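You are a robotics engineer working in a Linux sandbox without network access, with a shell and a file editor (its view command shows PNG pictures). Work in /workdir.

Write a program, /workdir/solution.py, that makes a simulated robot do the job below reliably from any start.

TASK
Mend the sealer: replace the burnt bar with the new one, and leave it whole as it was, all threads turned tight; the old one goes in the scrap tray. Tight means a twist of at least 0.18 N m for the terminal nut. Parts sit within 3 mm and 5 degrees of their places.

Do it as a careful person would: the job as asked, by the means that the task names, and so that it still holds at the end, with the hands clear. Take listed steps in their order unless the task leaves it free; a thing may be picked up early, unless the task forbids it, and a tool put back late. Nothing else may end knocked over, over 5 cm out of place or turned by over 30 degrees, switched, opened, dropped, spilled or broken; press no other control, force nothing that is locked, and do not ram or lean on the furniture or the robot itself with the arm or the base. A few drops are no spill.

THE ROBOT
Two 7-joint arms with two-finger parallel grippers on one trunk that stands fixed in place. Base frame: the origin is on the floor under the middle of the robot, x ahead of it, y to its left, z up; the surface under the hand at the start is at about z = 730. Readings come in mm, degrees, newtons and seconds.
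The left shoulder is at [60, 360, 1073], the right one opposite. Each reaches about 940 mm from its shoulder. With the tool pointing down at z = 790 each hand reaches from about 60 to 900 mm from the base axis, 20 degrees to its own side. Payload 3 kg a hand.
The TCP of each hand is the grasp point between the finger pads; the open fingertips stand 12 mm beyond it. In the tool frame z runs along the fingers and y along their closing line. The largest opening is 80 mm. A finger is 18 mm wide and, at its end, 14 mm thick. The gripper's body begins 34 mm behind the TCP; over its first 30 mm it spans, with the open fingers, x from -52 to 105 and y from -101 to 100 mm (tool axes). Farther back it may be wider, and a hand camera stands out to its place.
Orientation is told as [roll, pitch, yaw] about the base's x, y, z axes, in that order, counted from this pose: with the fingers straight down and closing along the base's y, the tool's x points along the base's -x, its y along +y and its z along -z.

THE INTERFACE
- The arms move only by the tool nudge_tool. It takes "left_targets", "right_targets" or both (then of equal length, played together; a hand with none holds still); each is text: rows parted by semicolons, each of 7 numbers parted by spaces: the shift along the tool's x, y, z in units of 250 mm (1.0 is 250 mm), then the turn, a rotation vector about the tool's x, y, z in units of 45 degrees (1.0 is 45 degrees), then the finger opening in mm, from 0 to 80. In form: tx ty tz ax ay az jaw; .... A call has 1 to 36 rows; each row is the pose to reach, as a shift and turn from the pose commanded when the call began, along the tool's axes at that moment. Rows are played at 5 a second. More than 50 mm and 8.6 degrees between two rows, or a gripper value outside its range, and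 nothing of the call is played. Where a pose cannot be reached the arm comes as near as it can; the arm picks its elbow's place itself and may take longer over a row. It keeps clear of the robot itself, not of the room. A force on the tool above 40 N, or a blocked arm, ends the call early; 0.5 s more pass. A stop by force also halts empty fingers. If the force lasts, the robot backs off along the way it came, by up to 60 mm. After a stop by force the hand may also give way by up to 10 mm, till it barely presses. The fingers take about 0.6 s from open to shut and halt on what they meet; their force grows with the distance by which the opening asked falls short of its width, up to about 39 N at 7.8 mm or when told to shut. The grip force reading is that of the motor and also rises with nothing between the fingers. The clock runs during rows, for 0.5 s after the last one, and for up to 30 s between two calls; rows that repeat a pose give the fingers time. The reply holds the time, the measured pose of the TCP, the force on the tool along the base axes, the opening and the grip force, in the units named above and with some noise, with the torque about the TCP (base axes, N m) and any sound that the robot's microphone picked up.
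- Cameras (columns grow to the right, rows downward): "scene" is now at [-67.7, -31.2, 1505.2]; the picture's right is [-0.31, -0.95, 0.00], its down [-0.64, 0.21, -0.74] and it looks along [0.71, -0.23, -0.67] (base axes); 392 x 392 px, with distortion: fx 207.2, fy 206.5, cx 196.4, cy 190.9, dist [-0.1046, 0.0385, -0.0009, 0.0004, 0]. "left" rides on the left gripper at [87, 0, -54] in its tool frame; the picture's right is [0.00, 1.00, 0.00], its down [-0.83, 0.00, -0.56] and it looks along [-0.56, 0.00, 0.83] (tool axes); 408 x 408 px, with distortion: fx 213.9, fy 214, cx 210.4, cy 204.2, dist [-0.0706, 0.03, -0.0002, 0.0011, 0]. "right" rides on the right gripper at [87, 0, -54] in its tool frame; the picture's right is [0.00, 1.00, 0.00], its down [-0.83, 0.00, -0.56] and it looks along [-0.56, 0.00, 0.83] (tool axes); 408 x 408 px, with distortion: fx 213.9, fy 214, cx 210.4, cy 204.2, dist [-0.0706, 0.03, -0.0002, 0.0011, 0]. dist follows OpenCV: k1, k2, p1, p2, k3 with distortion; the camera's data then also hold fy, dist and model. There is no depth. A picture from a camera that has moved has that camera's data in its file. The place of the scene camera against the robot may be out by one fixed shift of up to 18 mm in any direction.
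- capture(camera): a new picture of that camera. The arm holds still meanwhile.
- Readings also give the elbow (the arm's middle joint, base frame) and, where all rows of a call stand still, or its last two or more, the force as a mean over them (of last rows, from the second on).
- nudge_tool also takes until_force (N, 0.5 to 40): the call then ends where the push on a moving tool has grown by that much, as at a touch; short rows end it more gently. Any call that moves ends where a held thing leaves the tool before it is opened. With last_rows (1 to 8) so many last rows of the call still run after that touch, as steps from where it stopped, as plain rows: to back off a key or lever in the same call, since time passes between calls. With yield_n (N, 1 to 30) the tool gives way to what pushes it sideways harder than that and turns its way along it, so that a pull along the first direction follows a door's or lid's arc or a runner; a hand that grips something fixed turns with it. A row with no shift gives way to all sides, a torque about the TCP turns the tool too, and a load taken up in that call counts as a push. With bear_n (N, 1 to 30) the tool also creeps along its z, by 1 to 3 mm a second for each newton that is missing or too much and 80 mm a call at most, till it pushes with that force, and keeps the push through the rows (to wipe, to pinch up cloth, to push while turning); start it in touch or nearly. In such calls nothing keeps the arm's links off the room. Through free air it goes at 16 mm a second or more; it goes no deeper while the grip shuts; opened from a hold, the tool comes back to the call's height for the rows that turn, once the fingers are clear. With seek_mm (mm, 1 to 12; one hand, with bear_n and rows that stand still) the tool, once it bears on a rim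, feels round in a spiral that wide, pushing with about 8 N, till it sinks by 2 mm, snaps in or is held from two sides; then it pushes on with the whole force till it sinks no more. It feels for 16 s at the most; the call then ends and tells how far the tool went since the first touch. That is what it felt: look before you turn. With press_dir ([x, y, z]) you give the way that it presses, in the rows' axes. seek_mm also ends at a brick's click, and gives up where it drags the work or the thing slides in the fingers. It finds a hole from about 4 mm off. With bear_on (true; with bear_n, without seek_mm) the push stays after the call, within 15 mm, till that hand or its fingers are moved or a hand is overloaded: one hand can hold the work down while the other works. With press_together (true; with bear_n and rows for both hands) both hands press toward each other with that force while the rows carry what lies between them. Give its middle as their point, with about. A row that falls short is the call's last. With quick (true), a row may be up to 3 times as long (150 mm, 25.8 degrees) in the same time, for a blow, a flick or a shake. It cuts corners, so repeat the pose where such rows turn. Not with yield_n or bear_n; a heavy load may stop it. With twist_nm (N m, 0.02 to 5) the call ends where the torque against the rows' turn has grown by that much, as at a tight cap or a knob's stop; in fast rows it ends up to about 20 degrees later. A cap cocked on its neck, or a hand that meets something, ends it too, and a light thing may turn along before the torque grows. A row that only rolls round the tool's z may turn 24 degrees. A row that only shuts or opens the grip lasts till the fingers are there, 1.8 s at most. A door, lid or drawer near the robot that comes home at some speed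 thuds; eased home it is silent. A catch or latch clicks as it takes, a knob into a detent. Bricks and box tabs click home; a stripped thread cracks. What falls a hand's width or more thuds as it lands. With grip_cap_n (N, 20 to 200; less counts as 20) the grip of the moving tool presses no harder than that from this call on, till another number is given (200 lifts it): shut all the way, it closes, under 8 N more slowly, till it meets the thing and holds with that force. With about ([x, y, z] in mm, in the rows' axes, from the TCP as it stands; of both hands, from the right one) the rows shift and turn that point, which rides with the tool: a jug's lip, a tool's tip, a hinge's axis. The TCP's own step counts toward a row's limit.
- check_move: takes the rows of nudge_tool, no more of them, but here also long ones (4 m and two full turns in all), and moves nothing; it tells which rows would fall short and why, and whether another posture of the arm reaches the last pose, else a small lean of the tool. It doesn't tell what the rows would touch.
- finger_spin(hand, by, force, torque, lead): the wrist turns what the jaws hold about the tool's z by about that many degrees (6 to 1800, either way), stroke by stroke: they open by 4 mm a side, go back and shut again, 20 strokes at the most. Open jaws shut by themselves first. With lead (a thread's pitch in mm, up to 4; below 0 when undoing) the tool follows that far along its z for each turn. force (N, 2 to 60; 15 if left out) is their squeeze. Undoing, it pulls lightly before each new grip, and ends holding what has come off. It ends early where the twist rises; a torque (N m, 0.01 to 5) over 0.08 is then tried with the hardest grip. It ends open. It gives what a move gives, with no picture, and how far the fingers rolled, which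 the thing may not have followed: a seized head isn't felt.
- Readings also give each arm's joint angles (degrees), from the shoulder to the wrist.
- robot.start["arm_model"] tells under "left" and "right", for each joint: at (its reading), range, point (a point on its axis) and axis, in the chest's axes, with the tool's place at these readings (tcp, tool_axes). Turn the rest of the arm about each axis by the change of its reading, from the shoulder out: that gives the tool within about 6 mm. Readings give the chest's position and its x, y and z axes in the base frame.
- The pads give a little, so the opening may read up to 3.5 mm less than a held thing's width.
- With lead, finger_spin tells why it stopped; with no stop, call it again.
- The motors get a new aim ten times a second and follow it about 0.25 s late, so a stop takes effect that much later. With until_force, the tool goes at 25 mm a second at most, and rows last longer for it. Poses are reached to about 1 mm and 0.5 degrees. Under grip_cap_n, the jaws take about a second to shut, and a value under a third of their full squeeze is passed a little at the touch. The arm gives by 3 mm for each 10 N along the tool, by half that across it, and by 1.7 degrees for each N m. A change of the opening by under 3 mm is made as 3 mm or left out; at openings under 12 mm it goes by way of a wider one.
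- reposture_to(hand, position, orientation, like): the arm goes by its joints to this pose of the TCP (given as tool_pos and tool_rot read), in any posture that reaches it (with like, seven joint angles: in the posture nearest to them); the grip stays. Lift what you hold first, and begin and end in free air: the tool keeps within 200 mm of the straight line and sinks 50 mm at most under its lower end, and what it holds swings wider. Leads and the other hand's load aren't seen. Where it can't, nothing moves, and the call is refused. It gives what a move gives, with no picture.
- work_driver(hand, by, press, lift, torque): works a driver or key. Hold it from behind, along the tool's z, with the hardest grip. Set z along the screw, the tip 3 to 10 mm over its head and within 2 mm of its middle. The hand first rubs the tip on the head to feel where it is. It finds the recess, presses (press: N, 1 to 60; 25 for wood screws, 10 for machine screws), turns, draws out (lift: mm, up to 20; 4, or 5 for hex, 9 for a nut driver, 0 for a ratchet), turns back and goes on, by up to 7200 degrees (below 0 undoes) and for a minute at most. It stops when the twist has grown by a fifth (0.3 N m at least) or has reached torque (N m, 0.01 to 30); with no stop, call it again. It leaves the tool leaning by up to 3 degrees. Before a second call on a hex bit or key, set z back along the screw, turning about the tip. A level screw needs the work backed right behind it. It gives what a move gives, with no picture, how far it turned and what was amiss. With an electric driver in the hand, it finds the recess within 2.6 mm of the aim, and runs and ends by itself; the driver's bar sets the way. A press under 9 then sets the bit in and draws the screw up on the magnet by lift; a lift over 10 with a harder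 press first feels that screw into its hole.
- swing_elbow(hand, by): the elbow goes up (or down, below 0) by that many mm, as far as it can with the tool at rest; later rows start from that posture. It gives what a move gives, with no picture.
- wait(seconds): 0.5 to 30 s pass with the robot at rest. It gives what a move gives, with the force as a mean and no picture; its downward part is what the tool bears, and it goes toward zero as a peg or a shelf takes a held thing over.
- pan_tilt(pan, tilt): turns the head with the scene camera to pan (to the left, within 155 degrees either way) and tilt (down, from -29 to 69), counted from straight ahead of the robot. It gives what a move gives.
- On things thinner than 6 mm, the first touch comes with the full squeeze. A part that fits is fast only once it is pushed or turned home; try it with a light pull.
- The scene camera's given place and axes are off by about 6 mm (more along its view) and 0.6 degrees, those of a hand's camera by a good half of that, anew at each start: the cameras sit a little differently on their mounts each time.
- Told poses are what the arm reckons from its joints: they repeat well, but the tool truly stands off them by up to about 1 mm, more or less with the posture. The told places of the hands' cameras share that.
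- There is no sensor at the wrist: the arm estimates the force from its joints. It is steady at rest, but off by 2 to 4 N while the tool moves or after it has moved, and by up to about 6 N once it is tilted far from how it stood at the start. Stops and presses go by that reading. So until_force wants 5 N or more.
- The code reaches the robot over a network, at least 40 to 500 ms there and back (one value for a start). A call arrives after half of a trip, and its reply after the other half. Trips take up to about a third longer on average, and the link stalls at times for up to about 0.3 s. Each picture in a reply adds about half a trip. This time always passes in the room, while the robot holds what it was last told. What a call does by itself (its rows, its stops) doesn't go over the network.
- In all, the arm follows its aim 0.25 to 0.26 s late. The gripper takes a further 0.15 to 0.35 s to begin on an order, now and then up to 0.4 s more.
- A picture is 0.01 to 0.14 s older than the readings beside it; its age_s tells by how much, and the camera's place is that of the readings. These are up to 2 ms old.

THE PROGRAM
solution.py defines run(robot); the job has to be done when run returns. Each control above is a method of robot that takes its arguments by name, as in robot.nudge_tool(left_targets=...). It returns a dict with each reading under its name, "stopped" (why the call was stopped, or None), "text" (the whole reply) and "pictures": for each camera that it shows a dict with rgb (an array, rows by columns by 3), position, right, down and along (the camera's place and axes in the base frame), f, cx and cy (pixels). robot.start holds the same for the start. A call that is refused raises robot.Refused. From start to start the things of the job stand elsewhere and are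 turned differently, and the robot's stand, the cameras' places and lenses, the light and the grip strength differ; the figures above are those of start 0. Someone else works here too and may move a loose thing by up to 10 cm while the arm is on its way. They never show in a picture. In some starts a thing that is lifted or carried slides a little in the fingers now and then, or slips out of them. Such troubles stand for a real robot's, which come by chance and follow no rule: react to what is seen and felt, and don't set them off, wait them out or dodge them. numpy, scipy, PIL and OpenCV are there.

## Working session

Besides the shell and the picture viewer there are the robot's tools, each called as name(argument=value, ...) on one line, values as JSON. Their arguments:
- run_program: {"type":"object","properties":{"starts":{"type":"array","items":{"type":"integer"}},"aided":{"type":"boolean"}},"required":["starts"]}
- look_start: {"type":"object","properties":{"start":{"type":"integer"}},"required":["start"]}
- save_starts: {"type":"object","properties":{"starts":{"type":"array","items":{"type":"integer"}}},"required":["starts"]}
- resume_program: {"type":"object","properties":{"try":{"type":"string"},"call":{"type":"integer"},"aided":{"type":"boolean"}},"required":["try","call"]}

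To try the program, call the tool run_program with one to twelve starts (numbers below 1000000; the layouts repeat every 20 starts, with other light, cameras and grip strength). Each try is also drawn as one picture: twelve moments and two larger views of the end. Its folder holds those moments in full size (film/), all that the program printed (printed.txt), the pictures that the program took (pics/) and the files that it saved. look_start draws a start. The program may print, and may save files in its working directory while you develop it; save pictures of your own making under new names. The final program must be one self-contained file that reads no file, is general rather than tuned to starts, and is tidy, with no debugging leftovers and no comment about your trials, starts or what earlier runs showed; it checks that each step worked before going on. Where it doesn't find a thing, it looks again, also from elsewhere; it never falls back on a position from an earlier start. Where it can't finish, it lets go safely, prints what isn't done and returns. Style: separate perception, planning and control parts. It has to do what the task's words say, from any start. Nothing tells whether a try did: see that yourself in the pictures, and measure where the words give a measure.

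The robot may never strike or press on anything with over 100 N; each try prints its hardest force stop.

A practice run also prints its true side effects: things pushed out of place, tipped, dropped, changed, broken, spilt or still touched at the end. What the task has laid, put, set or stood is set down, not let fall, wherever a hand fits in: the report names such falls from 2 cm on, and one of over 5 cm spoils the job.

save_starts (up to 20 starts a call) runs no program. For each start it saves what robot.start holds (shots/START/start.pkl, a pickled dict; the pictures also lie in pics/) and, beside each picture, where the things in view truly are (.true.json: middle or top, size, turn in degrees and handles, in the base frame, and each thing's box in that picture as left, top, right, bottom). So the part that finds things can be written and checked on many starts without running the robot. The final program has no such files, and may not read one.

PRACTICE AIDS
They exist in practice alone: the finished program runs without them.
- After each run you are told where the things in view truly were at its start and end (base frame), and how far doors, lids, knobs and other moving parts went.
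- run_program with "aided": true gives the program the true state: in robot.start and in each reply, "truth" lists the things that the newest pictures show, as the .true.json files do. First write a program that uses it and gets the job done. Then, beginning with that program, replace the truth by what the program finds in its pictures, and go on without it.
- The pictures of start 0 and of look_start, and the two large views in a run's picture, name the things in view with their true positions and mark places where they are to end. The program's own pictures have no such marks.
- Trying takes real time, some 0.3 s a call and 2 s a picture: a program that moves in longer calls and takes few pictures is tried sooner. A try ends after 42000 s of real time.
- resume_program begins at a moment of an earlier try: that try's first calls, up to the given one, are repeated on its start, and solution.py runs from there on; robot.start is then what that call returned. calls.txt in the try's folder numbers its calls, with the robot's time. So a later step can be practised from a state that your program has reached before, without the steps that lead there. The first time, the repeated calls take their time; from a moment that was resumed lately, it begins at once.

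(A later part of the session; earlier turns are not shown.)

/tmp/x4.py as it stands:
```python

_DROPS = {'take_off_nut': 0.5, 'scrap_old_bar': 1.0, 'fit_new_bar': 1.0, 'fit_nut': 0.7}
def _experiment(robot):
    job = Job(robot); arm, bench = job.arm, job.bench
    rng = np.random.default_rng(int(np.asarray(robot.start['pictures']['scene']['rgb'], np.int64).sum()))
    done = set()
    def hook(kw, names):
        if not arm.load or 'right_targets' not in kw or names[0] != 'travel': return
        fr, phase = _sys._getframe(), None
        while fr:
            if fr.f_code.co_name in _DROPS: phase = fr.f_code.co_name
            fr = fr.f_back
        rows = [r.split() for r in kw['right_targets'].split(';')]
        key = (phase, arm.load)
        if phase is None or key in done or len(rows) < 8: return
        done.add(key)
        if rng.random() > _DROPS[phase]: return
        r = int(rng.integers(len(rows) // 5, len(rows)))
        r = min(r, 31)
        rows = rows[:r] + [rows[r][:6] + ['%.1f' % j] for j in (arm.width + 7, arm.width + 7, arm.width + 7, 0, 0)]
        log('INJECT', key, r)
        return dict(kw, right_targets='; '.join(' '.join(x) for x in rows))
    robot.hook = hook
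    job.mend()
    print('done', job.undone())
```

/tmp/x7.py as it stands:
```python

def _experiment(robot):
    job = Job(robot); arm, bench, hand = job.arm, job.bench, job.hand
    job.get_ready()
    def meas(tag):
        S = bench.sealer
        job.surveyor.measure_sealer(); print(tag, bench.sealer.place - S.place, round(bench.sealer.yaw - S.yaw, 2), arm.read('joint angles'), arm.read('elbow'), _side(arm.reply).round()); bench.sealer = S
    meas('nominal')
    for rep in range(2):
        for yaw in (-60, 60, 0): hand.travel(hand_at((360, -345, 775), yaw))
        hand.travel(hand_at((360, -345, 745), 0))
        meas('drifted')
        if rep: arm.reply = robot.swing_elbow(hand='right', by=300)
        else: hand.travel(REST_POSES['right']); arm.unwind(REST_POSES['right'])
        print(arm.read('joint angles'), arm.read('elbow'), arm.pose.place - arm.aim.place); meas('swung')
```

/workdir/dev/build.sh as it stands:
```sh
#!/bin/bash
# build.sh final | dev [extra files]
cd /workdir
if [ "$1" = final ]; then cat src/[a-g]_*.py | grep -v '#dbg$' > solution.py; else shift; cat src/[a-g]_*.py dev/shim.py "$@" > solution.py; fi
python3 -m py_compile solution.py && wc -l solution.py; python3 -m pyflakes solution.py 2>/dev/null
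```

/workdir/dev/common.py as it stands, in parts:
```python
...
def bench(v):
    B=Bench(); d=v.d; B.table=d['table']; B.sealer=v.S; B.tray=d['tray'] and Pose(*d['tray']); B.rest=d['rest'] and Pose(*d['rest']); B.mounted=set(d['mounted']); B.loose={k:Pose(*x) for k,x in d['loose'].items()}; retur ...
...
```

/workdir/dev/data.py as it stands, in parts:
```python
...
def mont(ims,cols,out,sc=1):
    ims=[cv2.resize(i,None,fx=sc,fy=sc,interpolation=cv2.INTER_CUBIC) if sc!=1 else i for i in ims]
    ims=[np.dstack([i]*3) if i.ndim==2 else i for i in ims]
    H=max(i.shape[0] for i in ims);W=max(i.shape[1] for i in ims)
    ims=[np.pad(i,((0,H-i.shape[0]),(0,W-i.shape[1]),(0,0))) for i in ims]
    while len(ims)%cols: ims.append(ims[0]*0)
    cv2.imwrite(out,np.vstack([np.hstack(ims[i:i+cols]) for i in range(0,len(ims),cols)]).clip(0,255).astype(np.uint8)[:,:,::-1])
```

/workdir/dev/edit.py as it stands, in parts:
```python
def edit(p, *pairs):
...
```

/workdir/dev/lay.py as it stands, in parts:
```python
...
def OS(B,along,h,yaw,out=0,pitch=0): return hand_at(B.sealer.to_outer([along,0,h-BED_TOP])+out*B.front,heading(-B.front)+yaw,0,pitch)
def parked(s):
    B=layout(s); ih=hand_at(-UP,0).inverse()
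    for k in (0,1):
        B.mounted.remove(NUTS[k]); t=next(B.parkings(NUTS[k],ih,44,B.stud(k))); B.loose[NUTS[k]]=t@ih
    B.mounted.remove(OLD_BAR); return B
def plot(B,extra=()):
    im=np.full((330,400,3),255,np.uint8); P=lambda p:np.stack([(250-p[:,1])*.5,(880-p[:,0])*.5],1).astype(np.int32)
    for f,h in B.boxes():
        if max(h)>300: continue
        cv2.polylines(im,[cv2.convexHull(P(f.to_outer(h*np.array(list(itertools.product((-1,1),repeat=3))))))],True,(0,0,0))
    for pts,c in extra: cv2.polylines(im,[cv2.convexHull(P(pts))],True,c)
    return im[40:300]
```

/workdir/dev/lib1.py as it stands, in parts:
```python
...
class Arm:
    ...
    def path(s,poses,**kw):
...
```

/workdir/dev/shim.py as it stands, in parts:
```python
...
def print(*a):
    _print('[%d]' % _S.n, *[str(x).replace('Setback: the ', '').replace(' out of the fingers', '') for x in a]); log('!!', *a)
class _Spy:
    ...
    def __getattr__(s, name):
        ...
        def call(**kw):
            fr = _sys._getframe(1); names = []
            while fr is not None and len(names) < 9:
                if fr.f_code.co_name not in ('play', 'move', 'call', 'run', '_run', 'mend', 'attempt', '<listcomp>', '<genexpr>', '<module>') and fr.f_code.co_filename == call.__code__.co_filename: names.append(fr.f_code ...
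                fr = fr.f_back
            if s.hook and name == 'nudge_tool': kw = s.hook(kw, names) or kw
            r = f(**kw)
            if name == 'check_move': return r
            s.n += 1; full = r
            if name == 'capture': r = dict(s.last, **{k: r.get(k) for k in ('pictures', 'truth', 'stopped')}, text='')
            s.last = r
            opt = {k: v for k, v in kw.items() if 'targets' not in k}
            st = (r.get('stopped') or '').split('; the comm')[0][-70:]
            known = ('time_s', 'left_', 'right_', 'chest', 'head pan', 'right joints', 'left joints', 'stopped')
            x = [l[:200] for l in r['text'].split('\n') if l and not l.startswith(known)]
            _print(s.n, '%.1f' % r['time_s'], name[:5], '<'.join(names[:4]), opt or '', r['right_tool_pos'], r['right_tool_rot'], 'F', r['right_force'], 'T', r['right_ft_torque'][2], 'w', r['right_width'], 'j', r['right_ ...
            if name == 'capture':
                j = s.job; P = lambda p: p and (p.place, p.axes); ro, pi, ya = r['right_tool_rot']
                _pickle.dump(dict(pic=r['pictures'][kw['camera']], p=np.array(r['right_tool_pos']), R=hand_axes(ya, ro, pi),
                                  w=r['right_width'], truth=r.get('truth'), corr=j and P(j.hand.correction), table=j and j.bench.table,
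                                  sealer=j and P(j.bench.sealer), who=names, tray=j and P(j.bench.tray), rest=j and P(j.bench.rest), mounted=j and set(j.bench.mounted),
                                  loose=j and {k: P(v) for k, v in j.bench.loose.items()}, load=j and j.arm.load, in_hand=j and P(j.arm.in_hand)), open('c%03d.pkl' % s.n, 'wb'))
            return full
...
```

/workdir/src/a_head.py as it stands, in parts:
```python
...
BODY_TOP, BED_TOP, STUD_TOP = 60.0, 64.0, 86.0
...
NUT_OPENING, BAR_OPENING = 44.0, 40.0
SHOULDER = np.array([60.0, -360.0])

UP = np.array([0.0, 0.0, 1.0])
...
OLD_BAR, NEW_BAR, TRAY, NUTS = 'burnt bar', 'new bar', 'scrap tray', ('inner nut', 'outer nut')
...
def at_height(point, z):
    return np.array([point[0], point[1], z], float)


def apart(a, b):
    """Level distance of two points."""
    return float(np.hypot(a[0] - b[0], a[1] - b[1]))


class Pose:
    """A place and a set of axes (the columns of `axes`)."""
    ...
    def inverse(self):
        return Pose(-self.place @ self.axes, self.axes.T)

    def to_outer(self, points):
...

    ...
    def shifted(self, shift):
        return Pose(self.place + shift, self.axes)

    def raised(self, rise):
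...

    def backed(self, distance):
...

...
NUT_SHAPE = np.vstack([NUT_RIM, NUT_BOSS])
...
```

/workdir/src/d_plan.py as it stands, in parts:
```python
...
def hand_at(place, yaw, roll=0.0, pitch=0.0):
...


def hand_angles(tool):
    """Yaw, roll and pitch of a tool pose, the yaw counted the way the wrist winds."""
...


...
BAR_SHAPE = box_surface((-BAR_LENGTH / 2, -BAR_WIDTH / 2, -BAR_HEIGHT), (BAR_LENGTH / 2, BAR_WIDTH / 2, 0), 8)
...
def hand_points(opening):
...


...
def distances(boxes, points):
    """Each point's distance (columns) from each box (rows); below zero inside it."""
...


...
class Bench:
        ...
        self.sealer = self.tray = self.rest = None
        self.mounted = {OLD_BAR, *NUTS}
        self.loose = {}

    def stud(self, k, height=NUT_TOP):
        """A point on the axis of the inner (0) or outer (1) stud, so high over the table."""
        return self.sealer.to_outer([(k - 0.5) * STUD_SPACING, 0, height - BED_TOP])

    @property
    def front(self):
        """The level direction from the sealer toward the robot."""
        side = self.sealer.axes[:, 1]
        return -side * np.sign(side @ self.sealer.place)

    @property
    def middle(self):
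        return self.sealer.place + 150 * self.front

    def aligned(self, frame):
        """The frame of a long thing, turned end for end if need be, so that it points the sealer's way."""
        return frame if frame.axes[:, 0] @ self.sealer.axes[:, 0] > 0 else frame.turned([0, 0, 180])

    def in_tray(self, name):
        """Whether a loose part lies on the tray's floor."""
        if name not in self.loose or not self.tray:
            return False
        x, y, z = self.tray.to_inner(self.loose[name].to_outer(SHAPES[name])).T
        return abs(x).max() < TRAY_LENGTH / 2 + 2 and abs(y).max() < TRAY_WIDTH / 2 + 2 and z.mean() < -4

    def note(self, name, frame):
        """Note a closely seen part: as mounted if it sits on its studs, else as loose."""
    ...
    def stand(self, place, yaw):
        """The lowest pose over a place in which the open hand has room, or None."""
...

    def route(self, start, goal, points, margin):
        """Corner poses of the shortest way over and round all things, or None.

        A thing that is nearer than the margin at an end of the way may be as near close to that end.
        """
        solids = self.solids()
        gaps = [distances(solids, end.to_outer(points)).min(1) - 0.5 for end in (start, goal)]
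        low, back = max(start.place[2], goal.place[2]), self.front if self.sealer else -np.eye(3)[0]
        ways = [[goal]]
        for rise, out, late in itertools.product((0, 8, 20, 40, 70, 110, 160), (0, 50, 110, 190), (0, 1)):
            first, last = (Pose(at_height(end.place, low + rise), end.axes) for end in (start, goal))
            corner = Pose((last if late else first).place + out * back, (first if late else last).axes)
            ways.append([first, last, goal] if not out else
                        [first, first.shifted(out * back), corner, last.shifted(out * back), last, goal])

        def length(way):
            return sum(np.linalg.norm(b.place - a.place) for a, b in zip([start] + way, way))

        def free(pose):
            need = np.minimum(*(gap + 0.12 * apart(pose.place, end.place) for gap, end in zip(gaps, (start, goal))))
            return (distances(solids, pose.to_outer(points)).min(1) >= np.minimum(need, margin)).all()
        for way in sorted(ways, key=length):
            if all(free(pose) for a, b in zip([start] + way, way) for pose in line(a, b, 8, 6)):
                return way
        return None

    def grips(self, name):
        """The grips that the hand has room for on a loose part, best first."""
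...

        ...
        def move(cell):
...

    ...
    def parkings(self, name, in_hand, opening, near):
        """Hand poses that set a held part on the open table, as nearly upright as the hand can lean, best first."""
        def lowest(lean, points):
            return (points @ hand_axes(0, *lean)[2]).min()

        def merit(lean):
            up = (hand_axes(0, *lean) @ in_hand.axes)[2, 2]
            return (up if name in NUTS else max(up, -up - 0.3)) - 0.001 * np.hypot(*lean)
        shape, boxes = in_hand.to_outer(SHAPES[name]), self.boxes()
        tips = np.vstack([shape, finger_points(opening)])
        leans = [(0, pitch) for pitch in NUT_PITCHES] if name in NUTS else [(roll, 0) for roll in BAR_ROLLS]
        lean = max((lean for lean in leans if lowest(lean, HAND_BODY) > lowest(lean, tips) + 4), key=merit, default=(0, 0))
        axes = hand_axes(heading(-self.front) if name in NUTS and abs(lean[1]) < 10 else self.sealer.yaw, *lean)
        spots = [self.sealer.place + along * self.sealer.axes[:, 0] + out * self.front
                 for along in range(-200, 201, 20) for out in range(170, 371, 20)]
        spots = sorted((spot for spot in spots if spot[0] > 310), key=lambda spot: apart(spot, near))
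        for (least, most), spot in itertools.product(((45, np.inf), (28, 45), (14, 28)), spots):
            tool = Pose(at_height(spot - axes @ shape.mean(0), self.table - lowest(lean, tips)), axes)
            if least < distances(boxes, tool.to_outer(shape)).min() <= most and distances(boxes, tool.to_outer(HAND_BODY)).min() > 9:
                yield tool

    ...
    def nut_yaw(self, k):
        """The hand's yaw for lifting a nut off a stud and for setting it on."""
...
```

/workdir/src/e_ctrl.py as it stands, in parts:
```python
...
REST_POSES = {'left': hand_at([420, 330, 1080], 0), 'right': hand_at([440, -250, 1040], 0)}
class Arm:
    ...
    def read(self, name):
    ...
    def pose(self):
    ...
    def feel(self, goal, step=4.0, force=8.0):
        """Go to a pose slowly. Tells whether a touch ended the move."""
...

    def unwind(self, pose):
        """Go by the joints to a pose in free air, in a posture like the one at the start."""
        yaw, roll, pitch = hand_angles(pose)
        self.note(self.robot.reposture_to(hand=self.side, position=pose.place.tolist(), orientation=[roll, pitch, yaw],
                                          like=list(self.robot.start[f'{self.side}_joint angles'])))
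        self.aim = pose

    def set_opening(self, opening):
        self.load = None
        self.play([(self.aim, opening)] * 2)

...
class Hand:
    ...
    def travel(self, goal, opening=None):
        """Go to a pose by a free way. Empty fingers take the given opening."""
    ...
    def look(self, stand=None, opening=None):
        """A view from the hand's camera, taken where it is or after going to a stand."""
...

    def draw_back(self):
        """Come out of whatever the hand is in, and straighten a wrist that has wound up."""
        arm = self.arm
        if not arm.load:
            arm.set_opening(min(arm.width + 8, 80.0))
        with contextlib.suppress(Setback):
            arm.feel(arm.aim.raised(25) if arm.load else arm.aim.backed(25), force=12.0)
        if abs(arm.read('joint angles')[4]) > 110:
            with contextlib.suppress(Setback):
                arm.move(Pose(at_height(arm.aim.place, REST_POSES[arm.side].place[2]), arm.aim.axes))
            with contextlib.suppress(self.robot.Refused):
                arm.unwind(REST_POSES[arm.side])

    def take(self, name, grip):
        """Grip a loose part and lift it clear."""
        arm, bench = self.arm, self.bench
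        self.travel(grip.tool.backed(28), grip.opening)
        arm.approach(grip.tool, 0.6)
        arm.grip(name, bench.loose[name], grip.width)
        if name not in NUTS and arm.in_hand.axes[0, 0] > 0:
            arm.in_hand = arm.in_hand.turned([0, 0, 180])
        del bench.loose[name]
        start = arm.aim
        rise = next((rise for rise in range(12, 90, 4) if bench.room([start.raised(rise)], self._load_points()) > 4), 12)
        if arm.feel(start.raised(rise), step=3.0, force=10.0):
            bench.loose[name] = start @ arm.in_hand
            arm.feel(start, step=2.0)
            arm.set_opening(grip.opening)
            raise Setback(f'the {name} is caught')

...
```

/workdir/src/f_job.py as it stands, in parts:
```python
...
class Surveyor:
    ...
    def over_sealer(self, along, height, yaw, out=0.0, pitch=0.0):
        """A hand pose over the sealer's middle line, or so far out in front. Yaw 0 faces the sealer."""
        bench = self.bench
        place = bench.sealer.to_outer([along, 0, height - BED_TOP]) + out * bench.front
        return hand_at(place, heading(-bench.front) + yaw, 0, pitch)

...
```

```bash
cd /workdir; python3 - <<'E'
s=open('/tmp/x7.py').read()
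s=s.replace("        for yaw in (-60, 60, 0): hand.travel(hand_at((360, -345, 775), yaw))\n        hand.travel(hand_at((360, -345, 745), 0))\n",
"        hand.travel(hand_at((450, -250, 860), -60))\n        with contextlib.suppress(Setback): arm.move(hand_at((325, -340, 856), -60))\n        arm.move(hand_at((400, -340, 856), -60))\n")
open('/tmp/x7.py','w').write(s)
E
dev/build.sh dev /tmp/x7.py
```

```text
1833 solution.py
```

run_program(starts=[49], aided=true)

```text
start 49: the program ran to its end; ended at 147 s after 60 calls; force stops 0; side effects: none; picture: runs/032_start49/film.png
truly, at the start (base frame, mm): new bar middle [459.0, -40.0, 747.0], turned -102.0 degrees; terminal nut middle [638.0, -45.0, 811.0], turned -90.0 degrees; terminal nut middle [638.0, -245.0, 811.0], turned -90.0 degrees; burnt bar middle [638.0, -145.0, 799.0], turned -90.0 degrees; sealer scrap top [475.0, -350.0, 734.0], turned -71.0 degrees; sealer press arm middle [638.0, -348.0, 987.0], turned to 100.0 degrees (shut 0.0, open 100.0); filling funnel middle [658.0, 190.0, 782.0], turned -90.0 degrees; scrap tray middle [475.0, -350.0, 741.0], turned -71.0 degrees; funnel rest middle [658.0, 190.0, 745.0], turned -90.0 degrees; thumb nut middle [518.0, 220.0, 737.0], turned -90.0 degrees; bag sealer middle [635.0, -181.0, 788.0], turned -90.0 degrees; bar rest middle [459.0, -40.0, 736.0], turned -102.0 degrees; filling stand base middle [638.0, 350.0, 819.0], turned -90.0 degrees; ring arm middle [503.0, 348.0, 738.0], turned 0.0 degrees; sealer leaflet middle [825.0, -136.0, 863.0], turned -82.0 degrees
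truly, at the end (base frame, mm): new bar middle [459.0, -40.0, 747.0], turned -102.0 degrees; terminal nut middle [638.0, -45.0, 811.0], turned -90.0 degrees; terminal nut middle [638.0, -245.0, 811.0], turned -90.0 degrees; burnt bar middle [638.0, -145.0, 799.0], turned -90.0 degrees; sealer scrap top [475.0, -350.0, 734.0], turned -71.0 degrees; bag sealer middle [635.0, -181.0, 788.0], turned -90.0 degrees; sealer leaflet middle [825.0, -136.0, 863.0], turned -82.0 degrees; bar rest middle [459.0, -40.0, 736.0], turned -102.0 degrees; scrap tray middle [475.0, -350.0, 741.0], turned -71.0 degrees; ring arm middle [503.0, 348.0, 738.0], turned 0.0 degrees; spacer sleeve middle [583.0, 475.0, 797.0], turned -90.0 degrees; filling funnel middle [658.0, 190.0, 782.0], turned -90.0 degrees; thumb nut middle [518.0, 220.0, 737.0], turned -90.0 degrees; funnel rest middle [658.0, 190.0, 745.0], turned -90.0 degrees; bag spout middle [528.0, 545.0, 763.0], turned -90.0 degrees; filling stand base middle [638.0, 350.0, 819.0], turned -90.0 degrees
truly, parts that move: sealer press arm turns from 0 (shut) to 100 (open) degrees: 100 at the start, 100 to 100 on the way, 100 at the end
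[35] nominal [0.13 0.14 0.  ] 0.04 [-1.5, 29.4, 20.2, 114.0, -15.8, 39.3, -61.3] [283.0, -337.0, 1310.1] -48.0
[42] drifted [0.32 0.11 0.  ] 0.08 [-116.0, -40.4, 131.2, 111.8, 41.5, 47.3, -98.2] [224.0, -166.0, 1279.0] 133.0
[44] [2.1, -25.2, 13.6, 148.6, 7.0, 56.4, 10.8] [-3.1, -343.0, 1393.0] [-0.6 -0.2 -0.1]
[48] swung [0.09 0.14 0.  ] 0.05 [-24.1, 37.9, 44.8, 112.1, -37.4, 45.8, -48.3] [303.1, -405.0, 1285.9] -119.0
[55] drifted [0.35 0.19 0.  ] 0.05 [-115.8, -40.2, 131.1, 111.9, 41.3, 47.2, -98.0] [223.0, -166.2, 1278.9] 133.0
[56] [-132.5, -31.6, 149.8, 113.7, 23.4, 40.8, -87.2] [243.1, -221.0, 1305.0] [-0.3 -0.3  0.2]
[60] swung [0.14 0.27 0.  ] 0.04 [-124.9, -34.8, 141.5, 113.0, 31.4, 43.0, -92.4] [236.1, -198.1, 1296.2] 99.0
```

```bash
cd /workdir; python3 - <<'E'
import sys; sys.path.insert(0,'dev')
from edit import edit
edit('a_head.py',("SHOULDER = np.array([60.0, -360.0])","SHOULDER, LEAST_REACH = np.array([60.0, -360.0]), 310.0"))
edit('d_plan.py',
(("        ways = [[goal]]\n","        def length(way):"),'''        nearest = min(LEAST_REACH, apart(start.place, SHOULDER) - 1, apart(goal.place, SHOULDER) - 1)
        ways = [[goal]]
        for rise in (0, 8, 20, 40, 70, 110, 160):
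            first, last = (Pose(at_height(end.place, low + rise), end.axes) for end in (start, goal))
            ways.append([first, last, goal])
            for out in (50, 110, 190):
                early, late = first.shifted(out * back), last.shifted(out * back)
                turn_early, turn_late = [early, Pose(early.place, goal.axes)], [Pose(late.place, start.axes), late]
                ways += [[first, *middle, last, goal] for middle in (turn_early, turn_late, turn_early + [late], [early] + turn_late)]

'''),
("            return (distances(solids, pose.to_outer(points)).min(1) >= np.minimum(need, margin)).all()",
 "            return (apart(pose.place, SHOULDER) > nearest\n                    and (distances(solids, pose.to_outer(points)).min(1) >= np.minimum(need, margin)).all())"),
("        spots = sorted((spot for spot in spots if spot[0] > 310), key=lambda spot: apart(spot, near))",
 "        spots = sorted((spot for spot in spots if spot[0] > 310 and apart(spot, SHOULDER) > LEAST_REACH + 40),\n                       key=lambda spot: apart(spot, near))"))
edit('e_ctrl.py',
(("    def unwind(self, pose):","    def set_opening"),'''    @property
    def wound_up(self):
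        """Whether the shoulder or the forearm has rolled far from how it stood at the start."""
        change = np.subtract(self.read('joint angles'), self.robot.start[f'{self.side}_joint angles'])
        return abs(change[[0, 2, 4]]).max() > 110

    def reposture(self, pose):
        """Go by the joints to a pose in free air, in a posture like the one at the start."""
        yaw, roll, pitch = hand_angles(pose)
        self.note(self.robot.reposture_to(hand=self.side, position=pose.place.tolist(), orientation=[roll, pitch, yaw],
                                          like=list(self.robot.start[f'{self.side}_joint angles'])))
        self.aim = pose

'''),
(("    def draw_back(self):","    def take(self"),'''    def unwind(self):
        """If the arm has wound up, take the hand up into free air and straighten the arm there."""
        arm, rest = self.arm, REST_POSES[self.arm.side]
        if arm.wound_up:
            with contextlib.suppress(Setback):
                self.travel(rest)
            with contextlib.suppress(self.robot.Refused):
                if arm.aim.place[2] > self.bench.table + 200:
                    arm.reposture(rest)

    def draw_back(self):
        """Come out of whatever the hand is in."""
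        arm = self.arm
        if not arm.load:
            arm.set_opening(min(arm.width + 8, 80.0))
        with contextlib.suppress(Setback):
            arm.feel(arm.aim.raised(25) if arm.load else arm.aim.backed(25), force=12.0)
        self.unwind()

'''))
edit('f_job.py',
('''        bench = self.bench
        views = [self.hand.look(self.over_sealer(along, BED_TOP + 62''','''        bench = self.bench
        self.hand.unwind()
        views = [self.hand.look(self.over_sealer(along, BED_TOP + 62'''))
E
cat > /tmp/t2.py <<'E'
exec(open('/workdir/dev/lay.py').read())
ims=[]
for s in range(20):
    B=parked(s); ih=hand_at([0,0,3.8],0).inverse(); t0=time.time()
    t=next(B.parkings(OLD_BAR,ih,38,B.tray.place),None)
    ex=[((t@ih).to_outer(BAR_SHAPE),(255,0,0))] if t else []
    t2=next(B.parkings(OLD_BAR,ih,38,B.sealer.place),None)
    ex+=[((t2@ih).to_outer(BAR_SHAPE),(0,160,0))] if t2 else []
    ims.append(cv2.putText(plot(B,ex).copy(),f'{s}',(5,20),0,.6,(0,0,255)))
    ok=[]
    for k in (0,1):
        g=next(B.grips(NUTS[k]),None); P=np.vstack([hand_points(27),hand_at(-UP,0).inverse().to_outer(NUT_SHAPE)]); f=B.loose.pop(NUTS[k])
        w=B.route(g.tool.raised(12),hand_at(B.stud(k,STUD_TOP+24),B.nut_yaw(k)),P,12); B.loose[NUTS[k]]=f
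        st=B.stand(at_height(f.place,775),-60); w2=B.route(OS(B,-25,126,90),st,hand_points(80),12)
        ok.append((w and len(w),w2 and len(w2),round(apart(f.place,SHOULDER))))
    print(s,ok,round(time.time()-t0,1),end='; ')
mont(ims,5,'v/a.png',.8)
E
python3 /tmp/t2.py
```

```text
0 [(3, 1, 443), (3, 1, 508)] 1.6; 1 [(3, 1, 534), (3, 1, 564)] 1.5; 2 [(3, 1, 452), (3, 1, 551)] 1.6; 3 [(3, 1, 373), (3, 1, 426)] 1.6; 4 [(3, 1, 424), (3, 1, 462)] 1.7; 5 [(3, 1, 409), (3, 1, 449)] 1.7; 6 [(3, 1, 427), (3, 1, 479)] 1.7; 7 [(3, 1, 395), (3, 1, 548)] 1.6; 8 [(3, 5, 400), (3, 1, 476)] 1.7; 9 [(3, 1, 359), (3, 1, 469)] 1.7; 10 [(3, 1, 473), (3, 1, 520)] 1.6; 11 [(3, 1, 414), (3, 1, 508)] 1.6; 12 [(3, 1, 359), (3, 1, 422)] 1.7; 13 [(3, 5, 400), (3, 1, 532)] 1.7; 14 [(3, 1, 355), (3, 1, 498)] 1.7; 15 [(3, 1, 435), (3, 1, 492)] 1.6; 16 [(3, 1, 462), (3, 1, 508)] 1.6; 17 [(3, 1, 448), (3, 1, 490)] 1.5; 18 [(3, 1, 395), (3, 1, 536)] 1.8; 19 [(3, 5, 422), (3, 1, 518)] 1.8; 
```

View /workdir/v/a.png

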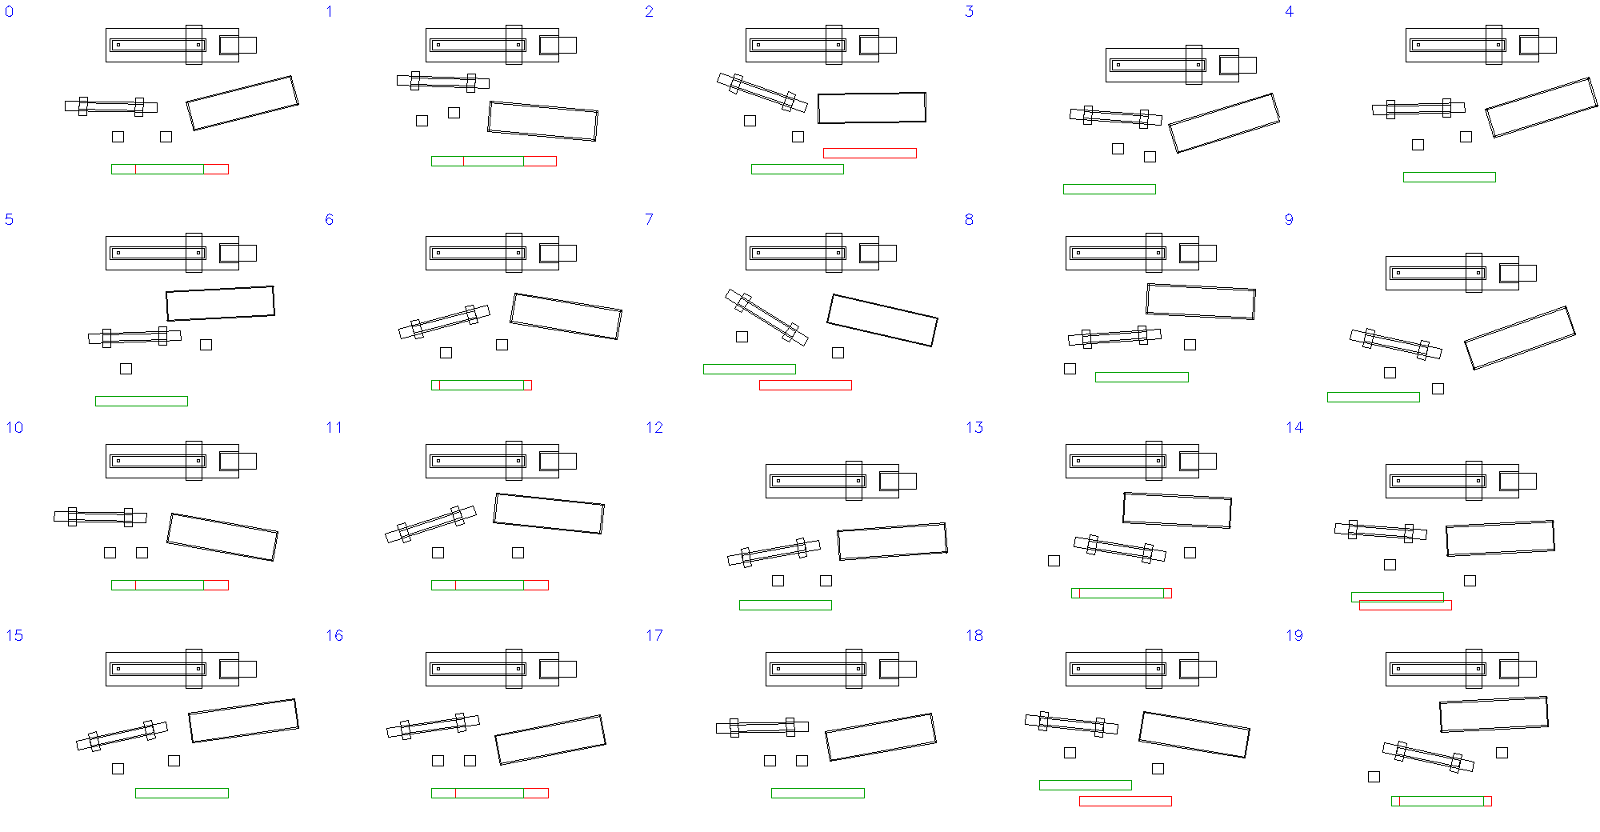

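```bash
cd /workdir; sed -i 's/for along in range(-200, 201, 20) for out/for along in range(-200, 161, 20) for out/' src/d_plan.py; python3 - <<'E'
s=open('/workdir/dev/shim.py').read()
s=s.replace("            r = f(**kw)\n","            if s.n > 1300: raise RuntimeError('too long')\n            r = f(**kw)\n")
open('/workdir/dev/shim.py','w').write(s)
E
dev/build.sh dev /tmp/x4.py
```

```text
1861 solution.py
```

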